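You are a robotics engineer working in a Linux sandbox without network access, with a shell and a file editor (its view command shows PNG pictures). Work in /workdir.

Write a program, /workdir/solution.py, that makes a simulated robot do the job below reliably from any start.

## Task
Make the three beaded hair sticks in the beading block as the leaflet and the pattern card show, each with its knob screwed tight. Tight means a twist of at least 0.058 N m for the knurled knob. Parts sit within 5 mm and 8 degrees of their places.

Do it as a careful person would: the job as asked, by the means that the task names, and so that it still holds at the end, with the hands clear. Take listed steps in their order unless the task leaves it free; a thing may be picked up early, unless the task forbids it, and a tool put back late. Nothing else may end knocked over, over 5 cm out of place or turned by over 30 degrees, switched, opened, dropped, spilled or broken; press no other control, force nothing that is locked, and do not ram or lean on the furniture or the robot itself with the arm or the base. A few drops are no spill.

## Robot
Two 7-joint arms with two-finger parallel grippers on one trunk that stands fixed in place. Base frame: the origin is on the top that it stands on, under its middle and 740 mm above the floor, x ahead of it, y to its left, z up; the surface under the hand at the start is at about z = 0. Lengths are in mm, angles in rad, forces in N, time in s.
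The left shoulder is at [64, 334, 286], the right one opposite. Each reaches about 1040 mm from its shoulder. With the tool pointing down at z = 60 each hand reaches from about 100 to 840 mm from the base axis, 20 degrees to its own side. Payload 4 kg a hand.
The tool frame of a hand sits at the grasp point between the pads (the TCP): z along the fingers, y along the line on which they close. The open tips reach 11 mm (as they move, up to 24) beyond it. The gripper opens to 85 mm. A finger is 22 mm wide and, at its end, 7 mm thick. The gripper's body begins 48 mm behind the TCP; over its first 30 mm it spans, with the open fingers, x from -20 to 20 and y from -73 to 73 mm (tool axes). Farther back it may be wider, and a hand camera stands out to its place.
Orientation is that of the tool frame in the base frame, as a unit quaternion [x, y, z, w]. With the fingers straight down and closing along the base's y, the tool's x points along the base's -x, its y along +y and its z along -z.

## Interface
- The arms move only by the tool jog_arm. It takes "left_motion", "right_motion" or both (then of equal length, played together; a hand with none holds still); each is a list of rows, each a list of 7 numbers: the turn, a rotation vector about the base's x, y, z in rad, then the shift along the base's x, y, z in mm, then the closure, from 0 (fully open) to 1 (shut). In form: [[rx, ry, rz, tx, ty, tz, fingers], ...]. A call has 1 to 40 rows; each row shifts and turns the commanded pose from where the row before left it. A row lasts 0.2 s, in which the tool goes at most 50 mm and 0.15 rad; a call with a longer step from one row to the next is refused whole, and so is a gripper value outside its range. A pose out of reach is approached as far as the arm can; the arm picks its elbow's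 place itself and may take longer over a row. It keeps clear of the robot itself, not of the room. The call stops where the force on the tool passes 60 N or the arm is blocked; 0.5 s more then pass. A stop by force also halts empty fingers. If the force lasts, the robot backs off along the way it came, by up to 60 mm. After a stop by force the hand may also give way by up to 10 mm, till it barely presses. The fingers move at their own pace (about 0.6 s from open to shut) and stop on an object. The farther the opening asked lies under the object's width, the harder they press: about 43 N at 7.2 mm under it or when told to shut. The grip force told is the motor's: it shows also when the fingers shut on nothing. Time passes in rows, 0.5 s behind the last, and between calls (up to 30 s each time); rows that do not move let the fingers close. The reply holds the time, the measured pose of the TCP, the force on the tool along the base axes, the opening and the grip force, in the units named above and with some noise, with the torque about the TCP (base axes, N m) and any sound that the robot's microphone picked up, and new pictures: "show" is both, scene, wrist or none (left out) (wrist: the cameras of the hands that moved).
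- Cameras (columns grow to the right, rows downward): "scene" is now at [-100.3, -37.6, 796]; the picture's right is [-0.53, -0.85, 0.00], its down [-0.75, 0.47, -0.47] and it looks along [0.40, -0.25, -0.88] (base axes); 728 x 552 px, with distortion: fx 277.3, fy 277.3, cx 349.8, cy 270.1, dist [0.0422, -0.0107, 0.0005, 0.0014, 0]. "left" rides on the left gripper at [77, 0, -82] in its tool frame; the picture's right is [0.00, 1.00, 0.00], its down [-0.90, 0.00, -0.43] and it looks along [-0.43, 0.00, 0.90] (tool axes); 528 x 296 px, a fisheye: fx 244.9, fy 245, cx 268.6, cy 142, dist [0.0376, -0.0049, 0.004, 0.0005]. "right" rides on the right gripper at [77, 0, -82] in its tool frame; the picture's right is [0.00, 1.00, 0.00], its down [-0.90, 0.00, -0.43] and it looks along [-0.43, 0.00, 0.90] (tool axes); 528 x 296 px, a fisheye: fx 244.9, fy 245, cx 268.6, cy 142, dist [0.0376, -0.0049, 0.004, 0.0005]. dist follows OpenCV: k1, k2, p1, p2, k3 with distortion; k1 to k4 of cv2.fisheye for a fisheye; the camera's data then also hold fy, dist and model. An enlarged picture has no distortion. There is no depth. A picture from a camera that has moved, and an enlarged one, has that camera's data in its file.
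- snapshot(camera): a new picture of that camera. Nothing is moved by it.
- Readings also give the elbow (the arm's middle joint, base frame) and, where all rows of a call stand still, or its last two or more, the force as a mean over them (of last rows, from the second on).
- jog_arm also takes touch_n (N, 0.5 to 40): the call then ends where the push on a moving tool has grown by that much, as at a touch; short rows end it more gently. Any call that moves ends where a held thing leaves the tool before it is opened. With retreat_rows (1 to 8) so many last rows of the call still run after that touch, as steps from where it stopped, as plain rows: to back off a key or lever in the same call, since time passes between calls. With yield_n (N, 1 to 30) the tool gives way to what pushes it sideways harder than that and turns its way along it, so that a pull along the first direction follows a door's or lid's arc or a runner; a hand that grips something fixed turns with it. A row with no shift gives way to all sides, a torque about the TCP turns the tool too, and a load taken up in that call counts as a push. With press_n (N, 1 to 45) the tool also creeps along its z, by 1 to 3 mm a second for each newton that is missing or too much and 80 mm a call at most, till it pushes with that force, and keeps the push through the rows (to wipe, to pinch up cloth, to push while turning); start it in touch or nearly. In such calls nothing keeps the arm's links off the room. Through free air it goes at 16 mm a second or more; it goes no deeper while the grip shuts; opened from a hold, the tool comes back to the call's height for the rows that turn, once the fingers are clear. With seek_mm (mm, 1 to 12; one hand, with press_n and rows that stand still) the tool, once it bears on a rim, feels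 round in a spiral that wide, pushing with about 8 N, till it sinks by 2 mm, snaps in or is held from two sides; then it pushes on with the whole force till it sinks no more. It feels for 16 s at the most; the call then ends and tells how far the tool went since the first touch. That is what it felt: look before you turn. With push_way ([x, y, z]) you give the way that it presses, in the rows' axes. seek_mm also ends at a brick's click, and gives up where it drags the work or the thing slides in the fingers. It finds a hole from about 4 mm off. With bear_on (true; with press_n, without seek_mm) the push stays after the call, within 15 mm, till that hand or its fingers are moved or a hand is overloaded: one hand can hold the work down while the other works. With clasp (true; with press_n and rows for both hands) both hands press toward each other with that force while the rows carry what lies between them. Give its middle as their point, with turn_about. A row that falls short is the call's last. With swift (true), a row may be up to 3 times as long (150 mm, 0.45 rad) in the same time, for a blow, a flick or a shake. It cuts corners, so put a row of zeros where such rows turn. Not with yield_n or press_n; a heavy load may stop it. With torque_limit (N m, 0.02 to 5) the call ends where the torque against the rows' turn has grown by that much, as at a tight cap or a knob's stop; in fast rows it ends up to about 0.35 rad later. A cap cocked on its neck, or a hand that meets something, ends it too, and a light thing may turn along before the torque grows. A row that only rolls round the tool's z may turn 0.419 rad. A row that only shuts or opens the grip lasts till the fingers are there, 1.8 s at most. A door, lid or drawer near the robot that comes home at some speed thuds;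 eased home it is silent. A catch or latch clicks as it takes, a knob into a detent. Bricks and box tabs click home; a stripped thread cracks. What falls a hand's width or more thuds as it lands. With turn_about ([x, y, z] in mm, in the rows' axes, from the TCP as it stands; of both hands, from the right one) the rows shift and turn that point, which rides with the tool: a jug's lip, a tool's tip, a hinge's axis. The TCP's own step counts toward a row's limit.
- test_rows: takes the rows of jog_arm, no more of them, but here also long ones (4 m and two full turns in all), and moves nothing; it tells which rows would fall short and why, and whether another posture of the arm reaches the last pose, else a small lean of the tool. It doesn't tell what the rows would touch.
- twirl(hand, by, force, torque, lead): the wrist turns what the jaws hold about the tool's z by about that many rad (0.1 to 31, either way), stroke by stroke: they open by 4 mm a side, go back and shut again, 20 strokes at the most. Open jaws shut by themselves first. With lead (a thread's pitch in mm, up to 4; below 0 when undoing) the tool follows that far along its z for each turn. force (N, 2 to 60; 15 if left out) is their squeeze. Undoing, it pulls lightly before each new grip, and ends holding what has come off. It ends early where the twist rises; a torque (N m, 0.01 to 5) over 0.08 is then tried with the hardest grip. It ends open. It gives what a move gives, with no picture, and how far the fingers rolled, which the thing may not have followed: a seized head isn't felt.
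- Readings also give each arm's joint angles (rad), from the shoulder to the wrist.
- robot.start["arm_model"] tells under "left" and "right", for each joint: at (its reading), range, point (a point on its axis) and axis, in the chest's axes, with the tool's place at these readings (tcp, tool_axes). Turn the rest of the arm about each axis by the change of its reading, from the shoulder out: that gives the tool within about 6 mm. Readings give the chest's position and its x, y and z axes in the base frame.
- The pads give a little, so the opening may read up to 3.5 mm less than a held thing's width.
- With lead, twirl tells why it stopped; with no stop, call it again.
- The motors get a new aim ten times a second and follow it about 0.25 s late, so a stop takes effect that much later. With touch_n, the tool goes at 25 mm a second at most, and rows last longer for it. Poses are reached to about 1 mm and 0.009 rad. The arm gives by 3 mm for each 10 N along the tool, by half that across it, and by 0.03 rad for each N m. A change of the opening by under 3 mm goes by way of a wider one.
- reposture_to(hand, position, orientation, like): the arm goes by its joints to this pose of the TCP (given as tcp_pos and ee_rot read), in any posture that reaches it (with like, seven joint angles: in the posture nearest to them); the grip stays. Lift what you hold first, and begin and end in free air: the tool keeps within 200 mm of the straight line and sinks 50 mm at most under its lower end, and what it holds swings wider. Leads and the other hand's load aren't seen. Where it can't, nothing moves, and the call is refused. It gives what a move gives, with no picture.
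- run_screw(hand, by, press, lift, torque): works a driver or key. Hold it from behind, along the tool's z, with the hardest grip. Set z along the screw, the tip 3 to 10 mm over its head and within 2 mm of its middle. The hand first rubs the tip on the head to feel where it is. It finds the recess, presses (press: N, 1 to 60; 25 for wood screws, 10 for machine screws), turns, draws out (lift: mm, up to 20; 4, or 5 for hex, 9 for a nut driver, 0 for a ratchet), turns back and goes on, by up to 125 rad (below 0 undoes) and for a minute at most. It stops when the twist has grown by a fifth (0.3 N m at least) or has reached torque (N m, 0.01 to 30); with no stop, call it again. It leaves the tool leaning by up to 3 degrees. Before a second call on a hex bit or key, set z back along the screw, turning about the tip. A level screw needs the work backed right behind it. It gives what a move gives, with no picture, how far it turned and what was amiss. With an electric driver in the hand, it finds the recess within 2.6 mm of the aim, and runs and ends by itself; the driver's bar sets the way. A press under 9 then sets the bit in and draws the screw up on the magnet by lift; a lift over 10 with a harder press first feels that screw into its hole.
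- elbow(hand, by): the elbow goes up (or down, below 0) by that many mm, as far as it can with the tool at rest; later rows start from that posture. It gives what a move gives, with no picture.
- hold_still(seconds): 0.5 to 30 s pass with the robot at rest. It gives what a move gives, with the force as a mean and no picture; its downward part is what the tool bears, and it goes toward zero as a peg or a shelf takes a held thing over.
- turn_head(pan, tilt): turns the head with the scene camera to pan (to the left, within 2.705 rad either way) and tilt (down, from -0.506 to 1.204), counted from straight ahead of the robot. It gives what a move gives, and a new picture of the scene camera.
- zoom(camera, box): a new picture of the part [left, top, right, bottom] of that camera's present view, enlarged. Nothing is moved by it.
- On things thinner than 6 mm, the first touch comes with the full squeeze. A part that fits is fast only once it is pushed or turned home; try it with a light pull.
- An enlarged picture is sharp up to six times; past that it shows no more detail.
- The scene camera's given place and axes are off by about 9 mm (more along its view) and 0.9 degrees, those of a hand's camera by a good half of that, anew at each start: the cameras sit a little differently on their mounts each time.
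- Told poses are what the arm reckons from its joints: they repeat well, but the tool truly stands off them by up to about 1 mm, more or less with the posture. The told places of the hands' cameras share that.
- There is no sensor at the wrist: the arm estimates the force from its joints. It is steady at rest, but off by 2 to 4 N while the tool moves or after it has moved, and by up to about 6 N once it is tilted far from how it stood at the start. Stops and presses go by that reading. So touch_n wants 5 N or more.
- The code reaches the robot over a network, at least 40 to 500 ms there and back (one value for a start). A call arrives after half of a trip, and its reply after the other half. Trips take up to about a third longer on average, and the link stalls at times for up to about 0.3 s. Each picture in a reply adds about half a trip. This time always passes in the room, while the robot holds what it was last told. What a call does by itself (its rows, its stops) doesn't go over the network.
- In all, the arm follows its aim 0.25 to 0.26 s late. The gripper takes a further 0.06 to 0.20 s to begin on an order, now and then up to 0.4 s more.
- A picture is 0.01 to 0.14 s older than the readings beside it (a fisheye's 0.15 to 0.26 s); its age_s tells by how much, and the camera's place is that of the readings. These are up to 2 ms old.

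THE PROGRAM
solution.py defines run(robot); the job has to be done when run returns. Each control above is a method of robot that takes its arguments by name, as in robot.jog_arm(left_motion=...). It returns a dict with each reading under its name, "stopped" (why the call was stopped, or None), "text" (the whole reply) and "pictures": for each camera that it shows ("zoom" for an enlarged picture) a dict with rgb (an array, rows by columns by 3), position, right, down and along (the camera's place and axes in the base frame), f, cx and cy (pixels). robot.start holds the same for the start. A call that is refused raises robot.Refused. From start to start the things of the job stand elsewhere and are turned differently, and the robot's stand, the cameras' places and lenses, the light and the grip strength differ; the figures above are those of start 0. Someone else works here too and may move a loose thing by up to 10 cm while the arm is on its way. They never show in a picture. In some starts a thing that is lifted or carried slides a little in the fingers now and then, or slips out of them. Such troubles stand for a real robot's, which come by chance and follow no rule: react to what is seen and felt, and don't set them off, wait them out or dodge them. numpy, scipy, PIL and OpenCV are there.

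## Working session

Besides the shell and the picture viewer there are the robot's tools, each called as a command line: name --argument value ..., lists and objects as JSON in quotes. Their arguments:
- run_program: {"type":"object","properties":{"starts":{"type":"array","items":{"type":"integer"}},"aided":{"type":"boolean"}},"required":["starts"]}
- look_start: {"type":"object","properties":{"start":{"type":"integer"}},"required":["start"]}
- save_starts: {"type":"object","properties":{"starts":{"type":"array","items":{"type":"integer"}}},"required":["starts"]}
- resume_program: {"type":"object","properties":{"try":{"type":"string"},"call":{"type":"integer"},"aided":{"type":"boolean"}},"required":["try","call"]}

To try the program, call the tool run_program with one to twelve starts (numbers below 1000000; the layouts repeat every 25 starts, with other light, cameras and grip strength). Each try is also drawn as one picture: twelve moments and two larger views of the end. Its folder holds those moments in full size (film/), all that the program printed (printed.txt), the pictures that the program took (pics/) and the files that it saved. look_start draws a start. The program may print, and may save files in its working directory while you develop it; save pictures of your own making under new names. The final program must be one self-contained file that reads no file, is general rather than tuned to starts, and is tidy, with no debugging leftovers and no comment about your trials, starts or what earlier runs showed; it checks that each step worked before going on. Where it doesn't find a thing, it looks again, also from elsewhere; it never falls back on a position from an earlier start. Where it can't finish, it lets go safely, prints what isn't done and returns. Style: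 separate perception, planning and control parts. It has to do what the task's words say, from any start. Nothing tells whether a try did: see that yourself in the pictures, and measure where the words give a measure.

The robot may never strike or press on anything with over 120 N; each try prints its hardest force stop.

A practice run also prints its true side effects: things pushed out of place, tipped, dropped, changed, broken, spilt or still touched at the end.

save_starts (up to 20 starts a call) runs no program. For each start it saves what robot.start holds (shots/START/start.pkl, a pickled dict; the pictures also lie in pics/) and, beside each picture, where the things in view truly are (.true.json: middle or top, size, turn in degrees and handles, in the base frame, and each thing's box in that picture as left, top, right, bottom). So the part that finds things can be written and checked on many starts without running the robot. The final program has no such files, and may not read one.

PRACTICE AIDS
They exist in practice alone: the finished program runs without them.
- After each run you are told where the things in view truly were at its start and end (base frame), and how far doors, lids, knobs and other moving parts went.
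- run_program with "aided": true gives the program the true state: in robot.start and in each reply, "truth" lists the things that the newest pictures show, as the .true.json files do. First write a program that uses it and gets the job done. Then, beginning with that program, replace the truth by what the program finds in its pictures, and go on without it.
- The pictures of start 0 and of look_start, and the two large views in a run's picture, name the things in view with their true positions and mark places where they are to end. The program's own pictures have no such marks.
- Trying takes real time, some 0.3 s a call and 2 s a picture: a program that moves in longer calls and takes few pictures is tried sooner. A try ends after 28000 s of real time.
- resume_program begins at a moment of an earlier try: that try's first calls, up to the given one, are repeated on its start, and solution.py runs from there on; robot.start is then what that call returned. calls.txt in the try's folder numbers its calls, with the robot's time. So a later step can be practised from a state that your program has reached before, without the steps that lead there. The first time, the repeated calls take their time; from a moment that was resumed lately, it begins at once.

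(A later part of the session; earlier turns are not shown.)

```bash
cd /workdir; cat dev/src/20_planning.py dev/src/21_moves.py
```

```text
# ======================================================================================
# Planning
# ======================================================================================

class Arm:
    """The kinematics of an arm whose joints roll and bend in turn."""
    SWIVELS = np.arange(-1.2, 1.21, 0.2)[:, None]

    def __init__(self, start, side):
        model = start["arm_model"][side]
        points = start["chest position"] + np.array([*model["point"], model["tcp"]]) @ start["chest axes"]
        self.shoulder = at_height(points[0], points[1, 2])
        self.lengths = norm(np.diff(points[1::2], axis=0), axis=1)
        roll = np.sign(model["axis"][0][2])
        self.signs = np.array([roll, 1, -roll, 1, -roll, 1, -roll])
        self.range = np.array(model["range"])

    def place(self, joints):
        """The elbows, wrists and tool poses for rows of joint angles."""
        angles = np.atleast_2d(joints) * self.signs
        upper = Rotation.from_euler("ZY", angles[:, :2])
        fore = upper * Rotation.from_euler("ZY", angles[:, 2:4])
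        tool = fore * Rotation.from_euler("ZYZ", angles[:, 4:] + (0, 0, math.pi))
        elbows = self.shoulder + upper.apply(self.lengths[0] * UP)
        wrists = elbows + fore.apply(self.lengths[1] * UP)
        poses = np.tile(np.eye(4), (len(angles), 1, 1))
        poses[:, :3, :3], poses[:, :3, 3] = tool.as_matrix(), wrists + tool.apply(self.lengths[2] * UP)
        return elbows, wrists, poses

    def postures(self, poses):
        """Joint angles along a row of poses, for each swivel of the elbow and both ways of the wrist."""
        upper, fore, hand = self.lengths
        poses = np.repeat(poses, len(self.SWIVELS), axis=0)
        swivels = np.resize(self.SWIVELS, (len(poses), 1))
        reach = poses[:, :3, 3] - hand * poses[:, :3, 2] - self.shoulder
        span, ahead = norm(reach, axis=1, keepdims=True), unit(reach)
        side = unit(np.cross(UP, ahead))
        along = np.minimum((upper ** 2 + span ** 2 - fore ** 2) / (2 * span), upper)
        out = np.cos(swivels) * np.cross(ahead, side) + np.sin(swivels) * side
        elbows = along * ahead + np.sqrt(upper ** 2 - along ** 2) * out
        way = np.where(np.sum(elbows[:, :2] * ahead[:, :2], axis=1) < 0, -1, 1)
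        first = np.column_stack([np.arctan2(way * elbows[:, 1], way * elbows[:, 0]),
                                 way * np.arccos(unit(elbows)[:, 2])])
        turned = Rotation.from_euler("ZY", first)
        x, y, z = turned.inv().apply(reach - elbows).T
        second = np.column_stack([np.arctan2(y, x), np.arctan2(np.hypot(x, y), z)])
        rest = (turned * Rotation.from_euler("ZY", second)).inv().as_matrix() @ poses[:, :3, :3]
        third = np.column_stack([np.arctan2(rest[:, 1, 2], rest[:, 0, 2]), np.arccos(np.clip(rest[:, 2, 2], -1, 1)),
                                 np.arctan2(-rest[:, 2, 1], rest[:, 2, 0])])
        both = [np.hstack([first, second, wrist]) for wrist in (third, third * (1, -1, 1) + (math.pi, 0, math.pi))]
        rows = wrap(np.stack(both, 1) * self.signs).reshape(-1, len(self.SWIVELS), 2, 7)
        for before, row in zip(rows, rows[1:]):
            swapped = np.abs(wrap(row[:, 0, 4] - before[:, 0, 4])) > math.pi / 2
            row[swapped] = row[swapped, ::-1]
        return rows.reshape(len(rows), -1, 7).swapaxes(0, 1)

    def slack(self, joints):
        """How far each joint is from the nearer end of its range."""
        return np.minimum(joints - self.range[:, 0], self.range[:, 1] - joints)

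    def column(self):
        return Box.rod(at_height(self.shoulder, 0), self.shoulder, 52)

    def links(self, joints):
        elbows, wrists, _ = self.place(joints)
        return [Box.rod(self.shoulder, elbows[0], 58), Box.rod(elbows[0], wrists[0], 50)]


HEAD_STAND = [Box.rod((0, 0, 0), (0, 0, 30), 52), Box.rod((0, 0, 0), (0, 0, 800), 28),
              Box.spanning(np.eye(4), (-110, -35, 55), (85, 35, 135), pad=6),
              Box.rod((-90, -35, 800), (20, 0, 800), 85)]


def finger_reach(opening):
    """How far the fingertips stand beyond the TCP."""
    link = 57.15
    return 24.3 - link + math.sqrt(link ** 2 - (opening / 2 - 5.5) ** 2)


def hand_boxes(tool, opening):
    """The pads, then the fingers' links, the cameras and the body up to the wrist."""
    inner, tip, wide = opening / 2, finger_reach(opening), 59 + opening / 7
    pads = [Box.spanning(tool, (-11, side * inner, low), (11, side * (inner + thick), high))
            for side in (-1, 1) for thick, low, high in ((8, tip - 14, tip), (14, tip - 38, tip - 14))]
    spans = [((-12, -inner - 31, tip - 60), (12, inner + 31, tip - 40)), ((-18, -wide, -93), (18, wide, -40)),
             ((40, -18, -103), (95, 18, -64)), ((30, -44, -168), (76, 44, -122))]
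    return (pads + [Box.spanning(tool, low, high, pad=3) for low, high in spans]
            + [Box.rod(*carry(tool, [(0, 0, -112), (0, 0, -310)]), 44)])


@functools.lru_cache(maxsize=None)
def hand_balls(opening):
    return np.vstack([box.balls(15 if box.pad else 7) for box in hand_boxes(np.eye(4), opening)])


AMPLE = 40.0


def least_gap(centres, radii, solids):
    """The least gap between balls and solids, counted up to AMPLE."""
    centres, radii = centres.reshape(-1, 3), np.broadcast_to(radii, centres.shape[:-1]).ravel()
    reach = radii[:, None] + AMPLE
    low, high = (centres - reach).min(0), (centres + reach).max(0)
    return min([AMPLE] + [np.min(solid.distance(centres) - radii) for solid in solids
                          if (solid.high > low).all() and (solid.low < high).all()])


def cheapest_first(options, work_out):
    """The plans for the options, by their whole cost.  Each option comes with a cost of its own."""
    queue = [(cost, k, option, None) for k, (cost, option) in enumerate(options)]
    heapq.heapify(queue)
    while queue:
        cost, k, option, plan = heapq.heappop(queue)
        if plan is not None:
            yield plan
        elif (plan := work_out(*option)) is not None:
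            plan.cost += cost
            heapq.heappush(queue, (plan.cost, k, option, plan))


def seconds(start, end):
    """About how long the joints take from one posture to another."""
    change = np.abs(end - start)
    return 3 * change.max(-1) + 0.3 * change.sum(-1)


@dataclass
class Plan:
    """Tool poses to pass on straight lines, and the arm's posture at each of them."""
    way: list
    joints: np.ndarray
    opening: float
    cost: float
    held: np.ndarray = None


class Planner:
    """Finds postures and routes for one arm.  The fingers may come nearer to `floors` than to `solids`."""
    LEAST_GAP, FAIR_GAP, TRAVEL_GAP = 1.5, 8.0, 15.0

    def __init__(self, arm, joints, solids, floors):
        self.arm, self.joints, self.solids, self.floors = arm, joints, solids, floors

    def hand_gap(self, poses, opening, load=None, floors_only=False):
        poses, balls = np.reshape(poses, (-1, 4, 4)), hand_balls(round(opening))
        if load is not None:
            balls = np.vstack([balls, load.balls(10)])
        centres = balls[:, :3] @ poses[:, :3, :3].swapaxes(1, 2) + poses[:, None, :3, 3]
        gap = least_gap(centres, balls[:, 3], self.floors) + self.FAIR_GAP - self.LEAST_GAP
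        return gap if floors_only else min(gap, least_gap(centres, balls[:, 3], self.solids))

    def arm_gap(self, joints):
        """The gap of the links to the solids, and of the hand to its own upper arm."""
        elbows, wrists, poses = self.arm.place(joints)
        shoulder, parts = self.arm.shoulder, np.linspace(0, 1, 9)[:, None, None]
        links = np.concatenate([shoulder + (0.4 + 0.6 * parts) * (elbows - shoulder),
                                elbows + parts * (wrists - elbows)])
        radii = np.repeat([52, 44], 9)[:, None]
        balls = hand_balls(40)[::5]
        hand = balls[:, :3] @ poses[:, :3, :3].swapaxes(1, 2) + poses[:, None, :3, 3] - shoulder
        upper = unit(elbows - shoulder)[:, None]
        nearest = np.clip(np.sum(hand * upper, axis=2, keepdims=True), 0, self.arm.lengths[0]) * upper
        folded = np.min(norm(hand - nearest, axis=2) - balls[:, 3]) - 56
        return min(folded, least_gap(links, radii, self.solids + self.floors))

    def tightness(self, gap):
        return 0.15 * max(self.FAIR_GAP - gap, 0) ** 2 + 0.01 * (AMPLE - gap)

    def plan(self, way, opening, held=None):
        """The best postures for a way, or None if the hand or the arm cannot go it."""
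        poses, marks = [way[0]], [0]
        for start, end in zip(way, way[1:]):
            poses += between(start, end, 25, 0.2)
            marks.append(len(poses) - 1)
        rows = self.arm.postures(np.array(poses))
        slack = self.arm.slack(rows).min(1)
        jumps = np.abs(np.diff(rows[:, :, 4:], axis=1)).max((1, 2), initial=0)
        usable = np.nonzero((slack.min(1) > 0.025) & (slack[:, 3] > 0.2 * (rows[:, :, 3].min(1) < 1))
                            & (jumps < 0.6))[0]
        if not len(usable) or (gap := self.hand_gap(poses, opening)) < self.LEAST_GAP:
            return None
        costs = (0.25 * seconds(self.joints, rows[:, 0]) + 2.5 * np.repeat(self.arm.SWIVELS ** 2, 2)
                 + 10 * np.maximum(0.15 - slack, 0).sum(1) + 3 * jumps
                 + 5 * np.maximum(0.3 - np.abs(rows[:, :, 5]).min(1), 0)
                 + 2 * np.maximum(np.abs(rows[:, :, 6]).max(1) - 2, 0))

        def with_arm(joints):
            arm_gap = self.arm_gap(joints)
            cost = self.tightness(gap) + self.tightness(arm_gap / 3)
            return Plan(way, joints[marks], opening, cost, held) if arm_gap > 6 else None

        return next(cheapest_first([(costs[k], (rows[k],)) for k in usable], with_arm), None)

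    def is_straight_on(self, start, end, joints, opening, load):
        """Whether a pose with these joint angles is near enough to go there on a straight line."""
        change = np.abs(joints - self.joints)
        if change[:6].max() > 0.5 or change[6] > 1.1:
            return False
        needed = min(self.FAIR_GAP, self.hand_gap([start, end], opening, load) - 1)
        return self.hand_gap(between(start, end, 15, 0.12), opening, load) >= needed

    def route(self, goal, opening, load):
        """Postures to pass, each reached from the last by turning all joints evenly."""
        def gap_at(joints):
            return min(self.hand_gap(self.arm.place(joints)[2], opening, load), self.arm_gap(joints))

        def is_clear(start, end):
            joints = np.linspace(start, end, math.ceil(np.abs(end - start).max() / 0.04) + 2)
            places = self.arm.place(joints)[2][:, :3, 3]
            if (Box.rod(places[0], places[-1] + 1e-6, 160).distance(places).max() > 0
                    or places[:, 2].min() < places[[0, -1], 2].min() - 35):
                return False
            ends = [gap_at(joints[k]) - 3 for k in (0, -1)]
            if min(ends) >= self.TRAVEL_GAP:
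                return gap_at(joints) >= self.TRAVEL_GAP
            first, middle, last = np.array_split(joints, 3)
            return all(gap_at(part) >= min(self.TRAVEL_GAP, needed)
                       for part, needed in ((first, ends[0]), (middle, np.mean(ends) + 3), (last, ends[1]))
                       if len(part))

        if is_clear(self.joints, goal):
            return [goal]
        nodes = [self.joints, goal, *(joints for joints in self.waypoints(goal) if gap_at(joints) > 25)]
        queue, done = [(0.0, 0.0, [0])], set()
        while queue:
            _, spent, path = heapq.heappop(queue)
            if path[-1] in done or (len(path) > 1 and not is_clear(nodes[path[-2]], nodes[path[-1]])):
                continue
            if path[-1] == 1:
                return [nodes[k] for k in path[1:]]
            done.add(path[-1])
            for k in set(range(len(nodes))) - done if len(path) < 5 else {1}:
                total = spent + 2 + seconds(nodes[path[-1]], nodes[k])
                heapq.heappush(queue, (total + (k != 1) * (2 + seconds(nodes[k], goal)), total, path + [k]))
        return None

    def waypoints(self, goal):
        """Postures above both ends of a route, and raised ones along it."""
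        found = []
        for joints in (self.joints, goal):
            pose = self.arm.place(joints)[2][0]
            for higher in (*(moved(pose, rise * UP) for rise in (70, 150, 260)), backed(pose, 100)):
                postures = self.arm.postures(higher[None])[:, 0]
                found.append(postures[np.argmin(seconds(joints, postures))])
        chance = np.random.default_rng(0)
        for part in np.linspace(0, 1, 28):
            raised = chance.normal((0, -0.3, 0, -0.15, 0, 0, 0), (0.25, 0.2, 0.1, 0.25, 0.3, 0.3, 0.3))
            found.append(self.joints + part * (goal - self.joints) + raised)
        return [joints for joints in found if self.arm.slack(joints).min() > 0.1]


# ---- The ways of the hands -----------------------------------------------------------

HOVER, NEAR = 170.0, 55.0
ALL_ROUND = np.radians(np.arange(0, 360, 15))


def approach(pose):
    return [backed(pose, HOVER), backed(pose, NEAR), pose]


def plans_to(planner, poses, opening):
    """Plans for any one of the poses."""
    return cheapest_first([(0.0, ([pose], opening)) for pose in poses], planner.plan)


def lean_cost(lean):
    return 0.0 if lean == 0 else 6 + 4 * abs(lean)


def look_plans(planner, place, opening):
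    """Plans for a look down at a place, by choice from where the hand can go on to it."""
    def work_out(facing, lean):
        pose = tool_pose(place + 30 * UP, facing, lean)
        way = approach(pose)
        eye = carry(way[0], (77, 0, -82))
        if not in_plain_sight(eye, place, planner.solids):
            return None
        plan = planner.plan(way, opening)
        if plan is None and (plan := planner.plan(way[:1], opening)):
            plan.cost += 12
        return plan

    return cheapest_first([(lean_cost(lean), (facing, lean)) for facing in ALL_ROUND[::2]
                           for lean in np.radians([0, 20, -20, 40, -35])], work_out)


def is_upright(pose):
    return tilt_of(pose) < 0.12


def standing_lean(shape, held):
    """The tool's lean at which a held part stands upright, or None if no fit lean does that."""
    for x, y, z in [held[:3, 2]] + [-held[:3, 2]] * (not shape.has_top):
        lean = math.atan2(x, -z)
        if abs(y) < 0.2 and deg(-36) < lean < deg(72):
            return lean
    return None


def grasp_plans(planner, fit):
    """Plans to take a part.  The best hold it straight; the next best let it be stood up."""
    shape, pose = fit.shape, fit.pose
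    grip_point = carry(pose, (0, 0, -3 * shape.has_top))
    if is_upright(pose):
        flats = azimuth(pose[:3, 0]) + math.pi / 2 + shape.pitch * np.arange(shape.sides)
        sides = [(facing, shape.width) for facing in (ALL_ROUND if shape.is_round else flats)]
    else:
        across = shape.width if shape is CUBE else 2 * shape.radius
        widths = [across, shape.height, across, shape.height]
        sides = [(azimuth(pose[:3, 2]) + k * math.pi / 2, width) for k, width in enumerate(widths)
                 if k % 2 == 0 or tilt_of(pose) > 1.4]

    def purpose_cost(facing, lean):
        final = standing_lean(shape, inverse(tool_pose(grip_point, facing, lean)) @ pose)
        if final is None:
            return 25 + lean_cost(lean)
        return lean_cost(lean) if is_upright(pose) else 2 * abs(lean) + 8 * max(-final, 0.3 * final)

    def work_out(facing, lean, width):
        tool = tool_pose(grip_point, facing, lean)

        def gripping(offset, depth):
            return tool @ frame((-offset, 0, depth - finger_reach(width)))

        grips = []
        for offset in (0, 3.5, -3.5, 7, -7) if lean == 0 else -np.sign(lean) * np.array([3.5, 6, 8]):
            depths = itertools.dropwhile(
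                lambda depth: planner.hand_gap(gripping(offset, depth), width, floors_only=True) < planner.FAIR_GAP,
                np.arange(5, -0.1, -0.5))
            grips += [(0.25 * abs(offset) + 0.4 * (5 - depth) + 0.25 * (12 - play), gripping(offset, depth), width + play)
                      for depth in list(depths)[:5:4] for play in (12, 7)]
        grips = [(cost + planner.tightness(gap), cost, grip, opening) for cost, grip, opening in grips
                 if (gap := planner.hand_gap(grip, opening)) >= planner.LEAST_GAP]
        for _, cost, grip, opening in sorted(grips, key=lambda entry: entry[0])[:2]:
            if plan := planner.plan(approach(grip), opening, inverse(grip) @ pose):
                plan.cost += cost
                return plan
        return None

    leans = np.radians([0, 12, -12, 25, -25, 36, -35, 48, 58, 68])
    return cheapest_first([(purpose_cost(facing, lean), (facing, lean, width))
                           for facing, width in sides for lean in leans], work_out)


def free_spots(bench, planner, taker, near):
    """Bare places on the table, each with a cost, that one arm reaches and from which `taker` lifts straight up."""
    spots = grid(bench.block, (-60, 420), (-190, 130), 10).reshape(-1, 3)
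    gaps = np.min([solid.distance(spots + height * UP) - room for solid in planner.solids + planner.floors[1:]
                   for height, room in ((10, 0), (150, 30))], axis=0)
    own, other = (norm((spots - arm.shoulder)[:, :2], axis=1) for arm in (planner.arm, taker))
    costs = (0.3 * np.maximum(70 - gaps, 0) + 0.1 * np.abs(np.clip(other, 320, 580) - other)
             + 0.2 * np.maximum(own - 760, 0) + 0.005 * norm(spots - near, axis=1))
    chosen = []
    for k in np.argsort(costs):
        if len(chosen) < 6 and gaps[k] > 22 and all(apart(spots[k], spot) > 40 for _, spot in chosen):
            chosen.append((costs[k], spots[k]))
    return chosen


def laying_plans(planner, spots, shape, held, lean, opening):
    """Plans to put a held part down at one of the spots, with the tool at the given lean."""
    def work_out(spot, facing):
        tool = tool_pose(spot, facing, lean)
        axis = abs((tool @ held)[2, 2])
        height = shape.height / 2 * axis + shape.width / 2 * math.sqrt(max(1 - axis ** 2, 0))
        tool = moved(tool, spot + (height + 0.5) * UP - carry(tool, held[:3, 3]))
        for rise in np.arange(0, 12, 0.5):
            raised = moved(tool, rise * UP)
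            if planner.hand_gap(raised, shape.width, floors_only=True) >= planner.FAIR_GAP - 0.5:
                return planner.plan([moved(raised, up * UP) for up in (110, 15, 0)], opening, held)
        return None

    return cheapest_first([(cost, (spot, facing)) for cost, spot in spots for facing in ALL_ROUND[::2]], work_out)


CLEARANCE = 27.0


def over_pin(shape, held, facing, tip, rise):
    """The tool pose that has a held part upright, with its underside `rise` above a pin's tip."""
    tool = tool_pose(tip, facing, standing_lean(shape, held))
    return moved(tool, tip + (rise + shape.height / 2) * UP - carry(tool, held[:3, 3]))


def threading_plans(planner, bench, stack, shape, held, opening):
    """Plans to bring a held part down a pin.  Faceted beads are turned as the leaflet shows them."""
    row = azimuth(bench.block[:3, 0])
    facings = ALL_ROUND if shape.is_round else row + (shape is CUBE) * math.pi / 4 + shape.pitch * np.arange(shape.sides)

    def work_out(facing, depth):
        plan = planner.plan([over_pin(shape, held, facing, stack.tip, rise)
                             for rise in (CLEARANCE + 35, CLEARANCE, -depth)], opening, held)
        if plan and shape is KNOB:
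            plan.cost += 2 * abs(plan.joints[-1, 6] - 1.0)
        return plan

    depths = [THREAD_RUN + 3] if shape is KNOB else np.arange(stack.bare + 4, 12, -8)
    return cheapest_first([(3.0 * k, (facing, depth)) for facing in facings for k, depth in enumerate(depths)], work_out)


def stick_grasp_plans(planner, stick, can_stand):
    """Plans to take a lying stick by its collar, in a grip that `can_stand` accepts."""
    opening, width = 28.0, 2 * COLLAR

    def work_out(roll, lean):
        tool = moved(tool_pose(stick[:3, 3], azimuth(stick[:3, 2]), lean), turn=roll * stick[:3, 2])
        for depth in np.arange(8, -0.1, -1):
            grip = tool @ frame((7, 0, depth - finger_reach(width)))
            if planner.hand_gap(grip, opening, floors_only=True) >= planner.FAIR_GAP + 0.5:
                plan = planner.plan(approach(grip), opening, inverse(grip) @ stick)
                return plan if plan and can_stand(plan.held) else None
        return None

    return cheapest_first([(3 * abs(roll) + 3 * abs(lean + 0.15), (roll, lean))
                           for roll in np.radians([0, 12, -12, 22, -22, 32, -32])
                           for lean in np.radians([0, -10, -18, 12])], work_out)


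def over_hole(held, facing, hole, rise):
    """The tool pose that has a held stick upright, with its point `rise` above a hole."""
    fingers = np.cross(held[:3, 2], np.cross(UP, held[:3, 2]))
    return frame(hole + (rise - POINT) * UP, heading(facing)) @ inverse(frame(held[:3, 3], fingers, held[:3, 2]))


def standing_plans(planner, hole, held):
    """Plans to put a held stick into a hole and to draw the open hand away."""
    def work_out(facing):
        way = [over_hole(held, facing, hole, rise) for rise in (60, 18, -HOLE_DEPTH - 2)]
        return planner.plan(way + [moved(backed(way[-1], 50), 10 * UP)], 28.0, held)

    return cheapest_first([(0.0, (facing,)) for facing in np.radians(np.arange(0, 360, 7.5))], work_out)


def turning_space(stack):
    """The boxes that the right hand sweeps as it turns a stick's knob."""
    return [box for facing in ALL_ROUND for box in hand_boxes(tool_pose(stack.tip + 20 * UP, facing), 20)[4:]]


def holding_plans(planner, stack):
    """Plans to hold a standing stick by its shaft, from the side and with the camera below."""
    def work_out(facing, lean):
        grip = backed(tool_pose(stack.hole + 30 * UP, facing, lean), 8)
        return planner.plan([backed(grip, 70), grip], 22.0)

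    return cheapest_first([(4 * abs(lean + deg(48)), (facing, lean)) for facing in np.radians(np.arange(0, 360, 7.5))
                           for lean in np.radians(np.arange(-60, -39, 3))], work_out)
```

```bash
cd /workdir; cat dev/src/30_control.py dev/src/40_survey.py
```

```text
# ======================================================================================
# Control
# ======================================================================================

class Blocked(Trouble):
    """The robot will not go a planned way."""


class Hand:
    """One arm with its gripper and its camera."""
    WIDEST = 85.0

    def __init__(self, robot, side):
        self.robot, self.side = robot, side
        self.arm = Arm(robot.start, side)
        self.closure = 0.0
        self.load = None
        self._read(robot.start)
        self.aim = self.pose
        self.seat = np.eye(4)
        self.lens = robot.start["pictures"][side]
        self.mount = inverse(self.pose) @ Camera(self.lens, self.seat).told

    def _read(self, reply):
        self.pose = np.eye(4)
        self.pose[:3, :3] = Rotation.from_quat(reply[f"{self.side}_ee_rot"]).as_matrix()
        self.pose[:3, 3] = reply[f"{self.side}_tcp_pos"]
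        self.joints = np.array(reply[f"{self.side}_joint angles"])
        self.opening = reply[f"{self.side}_opening"]
        self.settled = False
        return reply["stopped"]

    def solids(self):
        """The arm as it stands, for the other one to keep clear of."""
        solids = [self.arm.column(), *self.arm.links(self.joints), *hand_boxes(self.pose, self.opening)]
        if self.load is not None:
            solids.append(Box(self.pose @ self.load.pose, self.load.half, self.load.pad))
        return solids

    # ---- Moving ----

    def rows_to(self, goals, step, turn=0.14):
        poses = [self.aim]
        for goal in goals:
            poses += between(poses[-1], goal, step, turn)
        return [[*turn, *shift, self.closure] for shift, turn in map(step_between, poses, poses[1:])]

    def jog(self, rows, **options):
        """Play rows, and give the reason if they were stopped."""
        rows = np.array(rows, float)
        stopped = self._read(self.robot.jog_arm(**{f"{self.side}_motion": rows.tolist()}, **options))
        self.closure, passed = rows[-1, 6], [self.aim]
        for row in rows:
            passed.append(moved(passed[-1], row[3:6], row[:3]))
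        self.aim = passed[-1]
        shift, turn = step_between(self.aim, self.pose)
        if stopped or norm(shift) > 2.5 or norm(turn) > 0.03:
            self.aim = self.pose
        return stopped

    def glide(self, *goals, step=45.0):
        """Straight through free air."""
        rows = self.rows_to(goals, step)
        for first in range(0, len(rows), 40):
            if stopped := self.jog(rows[first:first + 40]):
                raise Trouble(f"the {self.side} hand was stopped: {stopped}")
        if norm(self.pose[:3, 3] - goals[-1][:3, 3]) > 5:
            raise Blocked(f"the {self.side} hand fell short")

    def line_up(self, goal):
        """Straight to a pose, and once more by what is still missing."""
        self.glide(goal, step=20)
        missing = goal[:3, 3] - self.pose[:3, 3]
        if norm(missing[:2]) > 0.45:
            self.glide(moved(self.aim, 0.8 * at_height(missing, 0)))

    def feel_to(self, goal, step, force):
        """Straight on until the tool touches something; give how much of the way is left."""
        start = self.aim
        way = goal[:3, 3] - start[:3, 3]
        stopped = self.jog(self.rows_to([goal], max(step, norm(way) / 39)), touch_n=force)
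        left = (goal[:3, 3] - self.pose[:3, 3]) @ unit(way)
        if stopped and "row's line" in stopped:
            self.aim = moved(goal, -left * unit(way))
        self.check_load()
        return left

    def can_go(self, way):
        rows = np.array(self.rows_to(way, 1000, 3)).tolist()
        return "short" not in self.robot.test_rows(**{f"{self.side}_motion": rows})["text"]

    def swing(self, route, goal):
        """By the joints through the postures of a route, the last of which is at `goal`."""
        for joints, pose in zip(route, [*self.arm.place(route)[2][:-1], goal]):
            try:
                stopped = self._read(self.robot.reposture_to(
                    hand=self.side, position=pose[:3, 3].tolist(), like=joints.tolist(),
                    orientation=Rotation.from_matrix(pose[:3, :3]).as_quat().tolist()))
            except self.robot.Refused as refusal:
                raise Blocked(f"the {self.side} arm finds no way: {refusal}") from refusal
            self.aim = self.pose if stopped else pose
            if stopped:
                raise Trouble(f"the {self.side} hand was stopped: {stopped}")

    # ---- Gripping ----

    def closure_for(self, opening):
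        return 1 - min(opening, self.WIDEST) / self.WIDEST

    def open_to(self, opening):
        if abs(self.closure_for(opening) - self.closure) * self.WIDEST > 0.5:
            self.jog([[0, 0, 0, 0, 0, 0, self.closure_for(opening)]])
        self.load = None

    def grip(self, least, most):
        """Shut the fingers, and tell whether they stopped on something of that width."""
        self.jog([[0, 0, 0, 0, 0, 0, 1]])
        return least - 3.5 < self.opening < most + 1.5

    def check_load(self):
        if self.load is not None and self.opening < 3:
            self.load = None
            raise Trouble(f"something slipped out of the {self.side} hand")

    def twirl(self, **arguments):
        """Turn what is between the fingers stroke by stroke, and give the reason if that ended early."""
        stopped = self._read(self.robot.twirl(hand=self.side, **arguments))
        self.aim, self.closure = self.pose, self.closure_for(self.opening)
        return stopped

    def wait(self):
        self._read(self.robot.hold_still(seconds=0.5))

    # ---- Looking ----

    def _picture(self, control, name, **arguments):
        if not self.settled:
            time.sleep(0.35)
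            self.settled = True
        return View(control(camera=self.side, **arguments)["pictures"][name], self.seat)

    def look(self):
        return self._picture(self.robot.snapshot, self.side)

    def enlarge(self, centre, side):
        size = np.array(self.lens["rgb"].shape[1::-1])
        side = int(np.clip(side, size[0] / 6, size[1]))
        corner = np.clip(np.subtract(centre, side / 2), 0, size - side).astype(int)
        return self._picture(self.robot.zoom, "zoom", box=[*corner.tolist(), *(corner + side).tolist()])

    def close_up(self, points, margin):
        """An enlarged view of the points, with a margin in mm around them."""
        camera = Camera(self.lens, self.seat, self.pose @ self.mount)
        points = np.atleast_2d(points)
        pixels, spare = camera.project(points), margin * np.array([[camera.scale(point)] for point in points])
        low, high = (pixels - spare).min(0), (pixels + spare).max(0)
        return self.enlarge((low + high) / 2, max(high - low))

    def scan(self):
        """The wide view, and its upper middle enlarged in two halves."""
        height, width = self.lens["rgb"].shape[:2]
        return [self.look(), *(self.enlarge((width * part, 0), 0.64 * height) for part in (0.34, 0.66))]

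    def pose_in(self, view):
        """The tool's pose at the time of a picture."""
        return view.told @ inverse(self.mount)


class Station:
    """The robot at its bench: it takes either hand along planned ways, clear of all that is known."""

    def __init__(self, robot):
        self.robot = robot
        self.left, self.right = Hand(robot, "left"), Hand(robot, "right")
        self.bench = None
        self.shunned = []

    def planner(self, hand, but=None):
        """A planner for which all is in the way but one thing."""
        bench, other = self.bench, self.left if hand is self.right else self.right
        behind = carry(inverse(bench.block), self.left.arm.shoulder)[1] + 120
        walls = [Box.spanning(bench.block, (-1500, behind, 0), (1500, 1500, 2000)),
                 Box.spanning(bench.block, (bench.SPAN[0][1] + 10, -1500, 0), (1500, 1500, 2000))]
        solids = [*bench.obstacles(but), *HEAD_STAND, *walls, hand.arm.column(), *other.solids()]
        floors = [bench.table()]
        if bench.mat:
            is_beside = isinstance(but, Part) and bench.mat.inside(but.place) < -but.shape.radius - 1
            (solids if is_beside else floors).append(bench.mat.box)
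        return Planner(hand.arm, hand.joints, solids, floors)

    def shun(self, plan):
        """Keep from trying the like of a plan that has just failed."""
        self.shunned.append(plan.way[-1])

    def is_shunned(self, plan):
        steps = (step_between(pose, plan.way[-1]) for pose in self.shunned)
        return any(norm(shift) < 25 and norm(turn) < 0.3 for shift, turn in steps)

    def reach(self, hand, plans, stage=0, but=None):
        """Take a hand to that stage of the first plan which the robot accepts, and give the plan."""
        for plan in itertools.islice(itertools.filterfalse(self.is_shunned, plans), 8):
            try:
                self._enter(hand, plan, stage, but)
                return plan
            except Blocked:
                hand.check_load()
        raise Blocked(f"the {hand.side} hand has no way to where it is needed")

    def _enter(self, hand, plan, stage, but):
        opening = hand.opening if hand.load else max(hand.opening, plan.opening)
        first = stage
        if not self.planner(hand, but).is_straight_on(hand.aim, plan.way[stage], plan.joints[stage], opening, hand.load):
            route = self.planner(hand).route(plan.joints[0], hand.opening, hand.load)
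            if route is None:
                raise Blocked("no route")
            hand.swing(route, plan.way[0])
            first = 1
        if plan.way[first:] and not hand.can_go(plan.way[first:]):
            raise Blocked("out of reach")
        if hand.load is None:
            hand.open_to(plan.opening)
        if first <= stage:
            hand.glide(*plan.way[first:stage + 1])
        hand.check_load()

    def go_to(self, hand, *stations, opening=Hand.WIDEST):
        """Take a hand to one of some stations, each given as for Bench.pose; tell whether it got there."""
        poses = [self.bench.pose(*station) for station in stations]
        if any(np.allclose(pose, hand.aim, atol=0.01) for pose in poses):
            return True
        try:
            self.reach(hand, plans_to(self.planner(hand), poses, opening))
        except Blocked:
            return False
        return True


# ======================================================================================
# The job
# ======================================================================================

class Survey:
    """Looks the bench over.  Its stations are tool poses about the block: x, y, z, facing, lean."""
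    BOARD_STATIONS = [(370, -90, 340, -90, -20), (190, -90, 340, -90, -20), (10, -90, 340, -90, -20)]
    TABLE_STATIONS = [(20, -150, 330, -90), (370, -150, 330, -90), (370, 20, 330, 90), (20, 20, 330, 90)]
    STICK_STATION = (-130, 10, 330, 0)
    HOLE_STATIONS = {"right": [(10, 0, 200, 90), (0, 0, 130, 90), (20, 0, 150, 0), (10, -10, 130, -80),
                               (20, -30, 200, -80)],
                     "left": [(-60, 10, 190, -55), (-60, 10, 170, 0, 20), (-40, 0, 130, 0, 45), (-30, 10, 150, 55, 10)]}
    SHIFTS = [(0, 0, 0), (60, -30, 20), (-50, -50, 40)]
    REST = {"left": [(-380, 290, 430, 0), (-450, 250, 450, 0)],
            "right": [(90, -150, 200, -90, -35), (120, -150, 240, -90, -30)]}

    def __init__(self, station):
        self.station = station
        self.left, self.right = station.left, station.right
        self.shifts = itertools.cycle(self.SHIFTS)

    @property
    def bench(self):
        return self.station.bench

    def visit(self, hand, stations, shift=(0, 0, 0)):
        """Go to each station that can be reached, and pause there."""
        for station in stations:
            if self.station.go_to(hand, (*np.add(station[:3], shift), *station[3:])):
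                yield station

    def rest(self, hand):
        if not self.station.go_to(hand, *self.REST[hand.side], opening=60):
            raise Trouble(f"the {hand.side} hand cannot get out of the way")

    def run(self):
        """Find everything, and read the pattern."""
        self.station.bench = bench = Bench(self.find_block())
        for hand in (self.left, self.right):
            hand.glide(moved(hand.aim, np.clip(380 - hand.aim[2, 3], 0, 80) * UP))
        self.rest(self.left)
        board_views = self.find_boards()
        views = [view for _ in self.visit(self.right, self.TABLE_STATIONS) for view in self.right.scan()]
        wide_views = [view for view in board_views + views if view.fisheye]
        bench.block = self.calibrate(self.right, wide_views, doubt=20)
        if len(boards := find_boards(board_views)) == 2:
            bench.boards = boards
        holes = carry(bench.block, HOLES if numbered_forwards(wide_views, bench.block) else HOLES[::-1])
        bench.stacks = [Stack(at_height(hole, BLOCK_SIZE[2]), wanted)
                        for hole, wanted in zip(holes, self.read_card(board_views))]
        self.rest(self.right)
        stick_views = [self.left.look() for _ in self.visit(self.left, [self.STICK_STATION])]
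        self.calibrate(self.left, stick_views, doubt=0.7)
        self.note_sticks(stick_views + views)
        bench.cradle = [stick.cradle() for stick in bench.sticks]
        self.note_parts(views)

    def find_block(self):
        robot, ahead = self.station.robot, (400, -100)
        pictures = itertools.chain(
            robot.start["pictures"].values(),
            (robot.turn_head(pan=pan, tilt=tilt)["pictures"]["scene"] for tilt in (1.1, 0.8) for pan in (-0.8, -0.2, 0.4)))
        for picture in pictures:
            if (block := find_block(View(picture, np.eye(4)), ahead, 650)) is not None:
                return block
        raise Trouble("the beading block is not to be seen")

    def find_boards(self):
        views = []
        for shift in self.SHIFTS:
            views += [self.right.look() for _ in self.visit(self.right, self.BOARD_STATIONS[::-1], shift)]
            self.bench.boards = find_boards(views)
            if len(self.bench.boards) == 2:
                return views
        raise Trouble("the leaflet and the pattern card are not both to be seen")

    def read_card(self, views):
        for shift in [*self.SHIFTS, None]:
            if pattern := find_pattern(views, self.bench.boards):
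                return pattern
            if shift:
                views = [view for _ in self.visit(self.right, self.BOARD_STATIONS, shift) for view in self.right.scan()]
        raise Trouble("the pattern card cannot be read")

    def calibrate(self, hand, far_views, doubt):
        """Find how the hand's camera sits, from the block's holes; give the block's frame."""
        bench, views = self.bench, []
        if doubt > 1 and (block := find_block(far_views[-1], bench.block[:3, 3], 170)) is not None:
            bench.block = block
        for shift in self.SHIFTS:
            views += [hand.look() for _ in self.visit(hand, self.HOLE_STATIONS[hand.side], np.multiply(shift, 0.4))]
            if (block := calibrate(far_views + views, bench.block, doubt)) is not None:
                return block
        raise Trouble(f"the {hand.side} camera does not make out the block's holes")

    def note_sticks(self, views):
        bench, views = self.bench, [view for view in views if view.fisheye]
        solids = [board.box() for board in bench.boards] + [box for stack in bench.stacks for box in stack.solids()]
        bench.sticks = []
        for view in views:
            if len(bench.sticks) < sum(not stack.standing for stack in bench.stacks):
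                bench.sticks += [stick for stick in spot_sticks(view, views, bench.area(2), solids)
                                 if not any(map(stick.is_near, bench.sticks))]

    def hiding_things(self):
        return [*self.bench.tall_things(), *HEAD_STAND, self.left.arm.column(), self.right.arm.column()]

    def note_parts(self, views):
        bench = self.bench
        bench.mat = bench.mat or find_mat([view for view in views if view.fisheye], bench.area(1.5))
        parts = spot_parts(views, bench.area(1.5), self.hiding_things(), bench.mat)
        bench.parts = [part for part in parts if part.votes > 1 or part.is_sure]

    def note_parts_around(self, views, place, reach):
        area = grid(frame(at_height(place, 0)), (-reach, reach), (-reach, reach), 1.5)
        self.bench.note(part for part in spot_parts(views, area, self.hiding_things(), self.bench.mat)
                        if part.is_sure or part.votes > 1)

    def search(self):
        """Look the whole table over again, from other places each time."""
        shift = next(self.shifts)
        views = [view for _ in self.visit(self.right, self.TABLE_STATIONS, shift) for view in self.right.scan()]
        self.note_sticks(views)
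        self.note_parts(views)
```

```bash
cd /workdir; cat dev/src/41_job.py dev/src/42_build.py dev/src/43_run.py
```

```text
def persist(station, step, tries):
    """Do a step, and again in other ways for as long as it runs into trouble."""
    station.shunned.clear()
    for attempt in range(1, tries + 1):
        try:
            return step()
        except Trouble as trouble:
            if attempt == tries:
                raise
            print(f"trying again: {trouble}")
            for hand in (station.left, station.right):
                if hand.load is not None:
                    hand.wait()
                    hand.load = hand.load if hand.opening > 3 else None
    return None


def pick_up(station, hand, plan, widths, load):
    """From the near stage of a plan: go in, grip, and come out again.  Gives the thing's pose in the tool."""
    hover, near, grip = plan.way
    try:
        short = hand.feel_to(grip, 5, 8)
        if short > 2.5:
            short = hand.feel_to(grip, 2, 6)
        if short > 2.5:
            station.shun(plan)
            raise Trouble("something is in the way of the fingers")
        if not hand.grip(*widths):
            hand.open_to(plan.opening)
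            raise Trouble("the fingers did not shut on what they went for")
        off = carry(inverse(hand.pose), grip[:3, 3]) * (1, 0, 1)
        hand.load = load
        return moved(plan.held, off)
    finally:
        hand.glide(near, hover, step=30)


class Sticks:
    """The left hand's work: it takes a stick by the collar and stands it in a hole."""

    def __init__(self, station, survey):
        self.station, self.survey, self.hand = station, survey, station.left
        self.held = self.taken_from = None

    def stand(self, stack):
        if self.hand.load is None:
            self.take(stack)
        self.insert(stack)

    def choose(self):
        bench = self.station.bench
        if not bench.sticks:
            self.survey.rest(self.hand)
            self.survey.search()
            self.survey.rest(self.station.right)
        if not bench.sticks:
            raise Trouble("no stick is to be seen")
        return min(bench.sticks, key=lambda stick: apart(stick.pose[:3, 3], self.station.right.arm.shoulder))

    def take(self, stack):
        station, hand, stick = self.station, self.hand, self.choose()
        inserting = station.planner(hand, stick)

        @functools.lru_cache(maxsize=None)
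        def can_stand_at(swing):
            held = frame((-7, 0, 16), (0, 1, 0), (math.cos(swing), 0, math.sin(swing)))
            return next(standing_plans(inserting, stack.hole, held), None) is not None

        def plans():
            return stick_grasp_plans(station.planner(hand, stick), stick.pose,
                                     lambda held: can_stand_at(round(math.asin(held[2, 2]), 1)))

        views = []
        for stage in (0, 1):
            station.reach(hand, plans(), stage, stick)
            views.append(hand.close_up(carry(stick.pose, [(0, 0, POINT * (1 - 0.6 * stage)), (0, 0, TIP)]), 15))
            if (pose := measure_stick(stick, views)) is None:
                station.bench.sticks.remove(stick)
                raise Trouble("the stick is not where it was")
            stick.pose, stick.seen_from = pose, views[-1].eye
        plan = station.reach(hand, plans(), 1, stick)
        try:
            self.held = pick_up(station, hand, plan, (2 * COLLAR, 2 * COLLAR), stick_box(plan.held))
        finally:
            if hand.load is not None:
                station.bench.sticks.remove(stick)
                self.taken_from = stick.pose

    def insert(self, stack):
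        station, hand = self.station, self.hand
        self.survey.rest(station.right)
        for nudge in [(0, 0, 0), (0, 0, 0), (3, 0, 0), (-3, 0, 0), (0, 3, 0), (0, -3, 0)]:
            station.reach(hand, standing_plans(station.planner(hand), stack.hole, self.held), 1)
            self.measure()
            plan = station.reach(hand, standing_plans(station.planner(hand), stack.hole + nudge, self.held), 1)
            _, above, seated, away = plan.way
            try:
                left = hand.feel_to(moved(seated, 10 * UP), 3.5, 10) + 10
                if left < HOLE_DEPTH - 15:
                    left = hand.feel_to(seated, 1.5, 10)
                if left < 7:
                    hand.open_to(plan.opening)
                    stack.standing = True
                    hand.glide(away, step=20)
                    return
            finally:
                if not stack.standing:
                    hand.glide(above, step=20)
        raise Trouble("the stick does not go into its hole")

    def measure(self):
        """Find how the stick sits in the fingers, from the hand's own camera and from the side."""
        hand = self.hand
        own = hand.look()
        ends = carry(hand.pose @ self.held, [(0, 0, POINT), (0, 0, TIP)])
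        fit = measure_held_stick(self.held, hand.pose_in(own), [own, self.station.right.close_up(ends, 25)])
        if fit.quality > 0.25:
            self.held, hand.load = fit.pose, stick_box(fit.pose)

    def put_back(self):
        grip = moved(self.taken_from @ inverse(self.held), UP)
        plan = self.station.planner(self.hand, None).plan(approach(grip)[:2], 28.0)
        self.station.reach(self.hand, filter(None, [plan]), 1)
        self.hand.feel_to(grip, 3, 8)
        self.hand.open_to(28.0)
        self.hand.glide(plan.way[0])


class Picker:
    """A hand's work on the table: it takes a bead or a knob, or stands it on a free spot."""

    def __init__(self, station, survey, hand):
        self.station, self.survey, self.hand = station, survey, hand
        self.colour = self.held = None

    @property
    def shape(self):
        return KIT[self.colour]

    def examine(self, part, plan, views):
        """Add a close view of a part, and bring its pose up to date."""
        bench, wanted = self.station.bench, part.colour
        views.append(self.hand.close_up(part.place, 25))
        found = measure_part(part, views, bench.mat)
        if found is None:
            bench.parts.remove(part)
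            self.hand.glide(plan.way[0])
            self.survey.note_parts_around([self.hand.look(), self.hand.close_up(part.place, 125)], part.place, 140)
            if any(apart(other.place, part.place) < 8 for other in bench.parts):
                self.station.shun(plan)
            raise Trouble(f"the {wanted} part is not where it was")
        part.colour, part.fit = found
        part.place = part.fit.place
        self.survey.note_parts_around(views[-1:], part.place, 60)
        if part.colour != wanted:
            raise Trouble(f"the part is {part.colour}, not {wanted}")

    def take(self, part):
        station, hand, views = self.station, self.hand, []
        plan = station.reach(hand, look_plans(station.planner(hand, part), part.place, 28.0), 0, part)
        for _ in range(2):
            self.examine(part, plan, views)
            plan = station.reach(hand, grasp_plans(station.planner(hand, part), part.fit), 1, part)
        shape, centre = part.shape, plan.held[:3, 3]
        load = Box.rod(centre - UP, centre + UP, shape.radius)
        try:
            self.held = pick_up(station, hand, plan, (min(shape.width, plan.opening - 12), plan.opening - 7), load)
            self.colour = part.colour
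        finally:
            if hand.load is not None:
                station.bench.parts.remove(part)

    def put_down(self):
        station, hand = self.station, self.hand
        if hand.load is None:
            return
        planner = station.planner(hand)
        spots = free_spots(station.bench, planner, station.right.arm, hand.pose[:3, 3])
        lean = standing_lean(self.shape, self.held)
        if lean is None:
            lean = math.atan2(hand.pose[2, 0], -hand.pose[2, 2])
        plan = station.reach(hand, laying_plans(planner, spots, self.shape, self.held, lean, hand.opening + 12), 1)
        try:
            hand.feel_to(plan.way[2], 2, 6)
            hand.open_to(plan.opening)
            station.bench.parts.append(Part(self.colour, carry(hand.pose, self.held[:3, 3]), votes=100))
        finally:
            hand.glide(plan.way[0], step=25)


class Supply:
    """Gets a bead or a knob into the right hand so that it stands upright in the fingers.

    A part that lies, leans or can be taken only at a slant is first stood on a free spot;
    the left hand does that for one which the right hand cannot get at.
    """

    def __init__(self, station, survey):
        self.station, self.survey = station, survey
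        self.picker, self.helper = Picker(station, survey, station.right), Picker(station, survey, station.left)

    def fetch(self, colour):
        for _ in range(5):
            self.helper.put_down()
            self.survey.rest(self.helper.hand)
            self.picker.put_down()
            part = self.choose(colour)
            try:
                self.picker.take(part)
            except Blocked:
                self.picker.put_down()
                self.survey.rest(self.picker.hand)
                self.helper.take(self.choose(colour))
                continue
            if is_upright(part.fit.pose) and abs(self.picker.held[2, 2]) > 0.995:
                return
        raise Trouble(f"a {colour} part will not stand upright")

    def choose(self, colour):
        bench = self.station.bench
        if all(part.colour != colour for part in bench.parts):
            self.survey.search()
        same = [part for part in bench.parts if alike(part.colour, colour) and (part.colour == colour or not part.fit)]
        if not same:
            raise Trouble(f"no {colour} part is to be seen")
        return max(same, key=lambda part: (part.colour == colour, part.votes))


class Threading:
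    """The right hand's work on a stick: it brings a bead or a knob down the pin."""
    NUDGES = [(0, 0), (0, 0), (1.1, 0), (-1.1, 0), (0, 0), (0, 1.1), (0, -1.1)]

    def __init__(self, station, survey, supply):
        self.station, self.survey, self.supply = station, survey, supply
        self.picker, self.hand = supply.picker, station.right

    def come_over(self, stack, stage):
        shape, station = self.picker.shape, self.station
        plans = threading_plans(station.planner(self.hand, stack), station.bench, stack, shape,
                                self.picker.held, shape.width + 8)
        return station.reach(self.hand, plans, stage, stack)

    def sight(self, stack, facing):
        """Bring the held part's pose up to date, and give the pin's tip, both from one picture."""
        hand, picker, shape = self.hand, self.picker, self.picker.shape
        for rise in (CLEARANCE, CLEARANCE + 10):
            hand.glide(over_pin(shape, picker.held, facing, stack.tip - 4 * heading(facing), rise))
            view = hand.close_up([stack.tip, carry(hand.pose, picker.held[:3, 3])], 12)
            fit = measure_held(shape, picker.held, hand.pose_in(view), view)
            if fit.quality > 0.3:
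                picker.held = fit.pose
            if abs(picker.held[2, 2]) < math.cos(0.3):
                raise Trouble(f"the {picker.colour} part sits askew in the fingers")
            if (tip := measure_tip(view, stack.hole, stack.bare)) is not None:
                return tip
        raise Trouble("the pin's tip is not to be seen")

    def put_on(self, stack, plan, enough):
        """Get the held part onto the pin: `enough` mm lower than where it would rest on the tip.

        Such a rest on the tip shows how high the part really sits in the fingers.
        """
        hand, picker, shape = self.hand, self.picker, self.picker.shape
        facing, has_touched = azimuth(plan.way[1][:3, 0]), False

        def sunk(pose):
            return stack.tip[2] + shape.height / 2 - carry(pose, picker.held[:3, 3])[2]

        depth = sunk(plan.way[2])
        try:
            for nudge in self.NUDGES:
                tip = self.sight(stack, facing) + carry(frame((0, 0, 0), heading(facing)), (*nudge, 0))
                hand.line_up(over_pin(shape, picker.held, facing, tip, 5))
                bottom = moved(hand.aim, -(depth + 5) * UP)
                hand.feel_to(bottom, 1.0 if shape is KNOB else 2.2, 6)
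                if sunk(hand.pose) > enough:
                    if shape is not KNOB and depth - sunk(hand.pose) > 8:
                        hand.feel_to(bottom, 2.2, 8)
                    return
                if sunk(hand.pose) < 0 or not has_touched:
                    picker.held = moved(picker.held, sunk(hand.pose) * hand.pose[2, :3])
                has_touched = True
                hand.glide(moved(hand.aim, 12 * UP))
            raise Trouble(f"the {picker.colour} part does not go onto the pin")
        except Trouble:
            self.station.shun(plan)
            self.rise(plan)
            raise

    def rise(self, plan, stage=0):
        self.hand.glide(moved(self.hand.aim, (plan.way[stage][2, 3] - self.hand.aim[2, 3]) * UP), step=25)

    def add_bead(self, stack):
        colour = stack.wanted[stack.beads]
        self.supply.fetch(colour)
        plan = self.come_over(stack, 0)
        self.put_on(stack, plan, enough=6)
        self.hand.open_to(plan.opening)
        stack.beads += 1
        self.rise(plan)
        if not self.is_on_top(stack, colour) and self.is_left_over(colour):
            stack.beads -= 1
            raise Trouble(f"the {colour} bead is not on its stick")

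    def is_on_top(self, stack, colour):
        shape = KIT[colour]
        floor = stack.tip[2] - stack.bare - (0 if shape is KNOB else shape.height)
        view = self.hand.close_up(at_height(stack.hole, floor + shape.height / 2), 20)
        return is_shown(locate(shape, upright_poses(shape, stack.hole, floor), [view], 8), colour, view)

    def is_left_over(self, colour):
        """Whether the table holds more beads of a colour than it did without this one."""
        def count():
            return sum(part.colour == colour and part.is_sure for part in self.station.bench.parts)

        before = count()
        self.survey.search()
        return count() > before


class Screwing:
    """Both hands' work: the left holds the stick, which would spin in its hole, and the right turns the knob."""
    ROLL, ROWS, STROKES = 0.41, 12, 8
    TWIST = 1.55 * TIGHT
    LOOSE, LIGHT = KNOB.width + 5, KNOB.width - 2.4

    def __init__(self, station, threading):
        self.station, self.threading = station, threading
        self.picker, self.turner, self.holder = threading.picker, station.right, station.left

    def add_knob(self, stack):
        if not stack.capped:
            self.threading.supply.fetch("brass")
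        plan = self.threading.come_over(stack, 0)
        planner = self.station.planner(self.holder, stack)
        planner.solids += turning_space(stack)
        hold = self.station.reach(self.holder, holding_plans(planner, stack))
        try:
            if stack.capped:
                self.hold(hold)
            else:
                self.start(stack, plan, hold)
            self.run_down(stack)
            self.tighten()
        finally:
            if stack.capped:
                self.turner.open_to(plan.opening)
            self.threading.rise(plan)
            self.holder.open_to(hold.opening)
            self.holder.glide(hold.way[0], step=20)
        stack.capped = stack.tight = self.threading.is_on_top(stack, "brass")
        if not stack.tight:
            raise Trouble("the knob is not on its stick")

    def hold(self, plan):
        if self.holder.feel_to(plan.way[1], 5, 10) > 5 or not self.holder.grip(7, 7):
            self.station.shun(plan)
            raise Trouble("the left hand has no hold of the stick")

    def start(self, stack, plan, hold):
        """Put the knob on while the stick can still give way; then right the stick, hold it and turn once."""
        hand = self.turner
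        self.threading.put_on(stack, plan, enough=1.8)
        hand.glide(moved(hand.aim, at_height(stack.hole - carry(hand.pose, self.picker.held[:3, 3]), 0)), step=1.5)
        self.hold(hold)
        stack.capped = True
        axis, stroke = frame(carry(hand.aim, self.picker.held[:3, 3])), self.ROLL * self.ROWS
        hand.glide(*(moved(axis, -self.lead(turn) * UP, -turn * UP) @ inverse(axis) @ hand.aim
                     for turn in np.arange(0.13, max(hand.joints[6] + stroke / 2, 1), 0.13)))

    @staticmethod
    def lead(turn):
        return turn / (2 * math.pi) * THREAD_PITCH

    def run_down(self, stack):
        """Spin the knob down its thread with a grip so light that it slips once the knob is seated."""
        hand = self.turner
        hand.open_to(self.LOOSE)
        height = stack.tip[2] - stack.bare + finger_reach(KNOB.width) + 4.5
        hand.line_up(tool_pose(at_height(stack.hole, height), azimuth(hand.aim[:3, 0])))
        loose, light, lead = hand.closure_for(self.LOOSE), hand.closure_for(self.LIGHT), self.lead(self.ROLL)
        stroke = ([[0, 0, self.ROLL, 0, 0, lead, loose]] * self.ROWS + [[0, 0, 0, 0, 0, 0, light]]
                  + [[0, 0, -self.ROLL, 0, 0, -lead, light]] * self.ROWS + [[0, 0, 0, 0, 0, 0, loose]])
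        for _ in range(self.STROKES):
            if stopped := hand.jog(stroke):
                raise Trouble(f"the right hand was stopped: {stopped}")

    def tighten(self):
        for _ in range(6):
            if "twist" in (self.turner.twirl(by=4, force=25, torque=self.TWIST, lead=THREAD_PITCH) or ""):
                return
        raise Trouble("the knob does not get tight")


class Job:
    """The leaflet's steps in their order: the sticks, the beads layer by layer, then the knobs."""

    def __init__(self, robot):
        self.station = station = Station(robot)
        self.survey = Survey(station)
        self.sticks, self.supply = Sticks(station, self.survey), Supply(station, self.survey)
        self.threading = Threading(station, self.survey, self.supply)
        self.screwing = Screwing(station, self.threading)

    @property
    def stacks(self):
        return self.station.bench.stacks if self.station.bench else []

    def build(self):
        station = self.station
        persist(station, self.survey.run, 2)
        for stack in sorted(self.stacks, key=lambda stack: -apart(stack.hole, station.left.arm.shoulder)):
            persist(station, functools.partial(self.sticks.stand, stack), 6)
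        for _ in range(BEADS_PER_STICK):
            for stack in self.stacks:
                persist(station, functools.partial(self.threading.add_bead, stack), 8)
        for stack in self.stacks:
            persist(station, functools.partial(self.screwing.add_knob, stack), 8)

    def clear_away(self):
        """Lay down what the hands still hold, and take them away from the work."""
        station = self.station
        has_sticks = all(stack.standing for stack in self.stacks)
        for hand, lay_down in ((station.left, self.supply.helper.put_down if has_sticks else self.sticks.put_back),
                               (station.right, self.supply.picker.put_down)):
            try:
                if hand.load is not None:
                    persist(station, lay_down, 2)
                if station.bench:
                    self.survey.rest(hand)
            except (Trouble, station.robot.Refused) as trouble:
                print(f"the {hand.side} hand stays where it is: {trouble}")

    def report(self):
        if not self.stacks:
            print("not done: none of the sticks is begun")
        for number, stack in enumerate(self.stacks, 1):
            undone = stack.undone()
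            print(f"stick {number} is not done: {', '.join(undone)}" if undone else f"stick {number} is done")


def run(robot):
    job = Job(robot)
    try:
        job.build()
    except (Trouble, robot.Refused) as trouble:
        print(f"giving up: {trouble}")
    job.clear_away()
    job.report()
```

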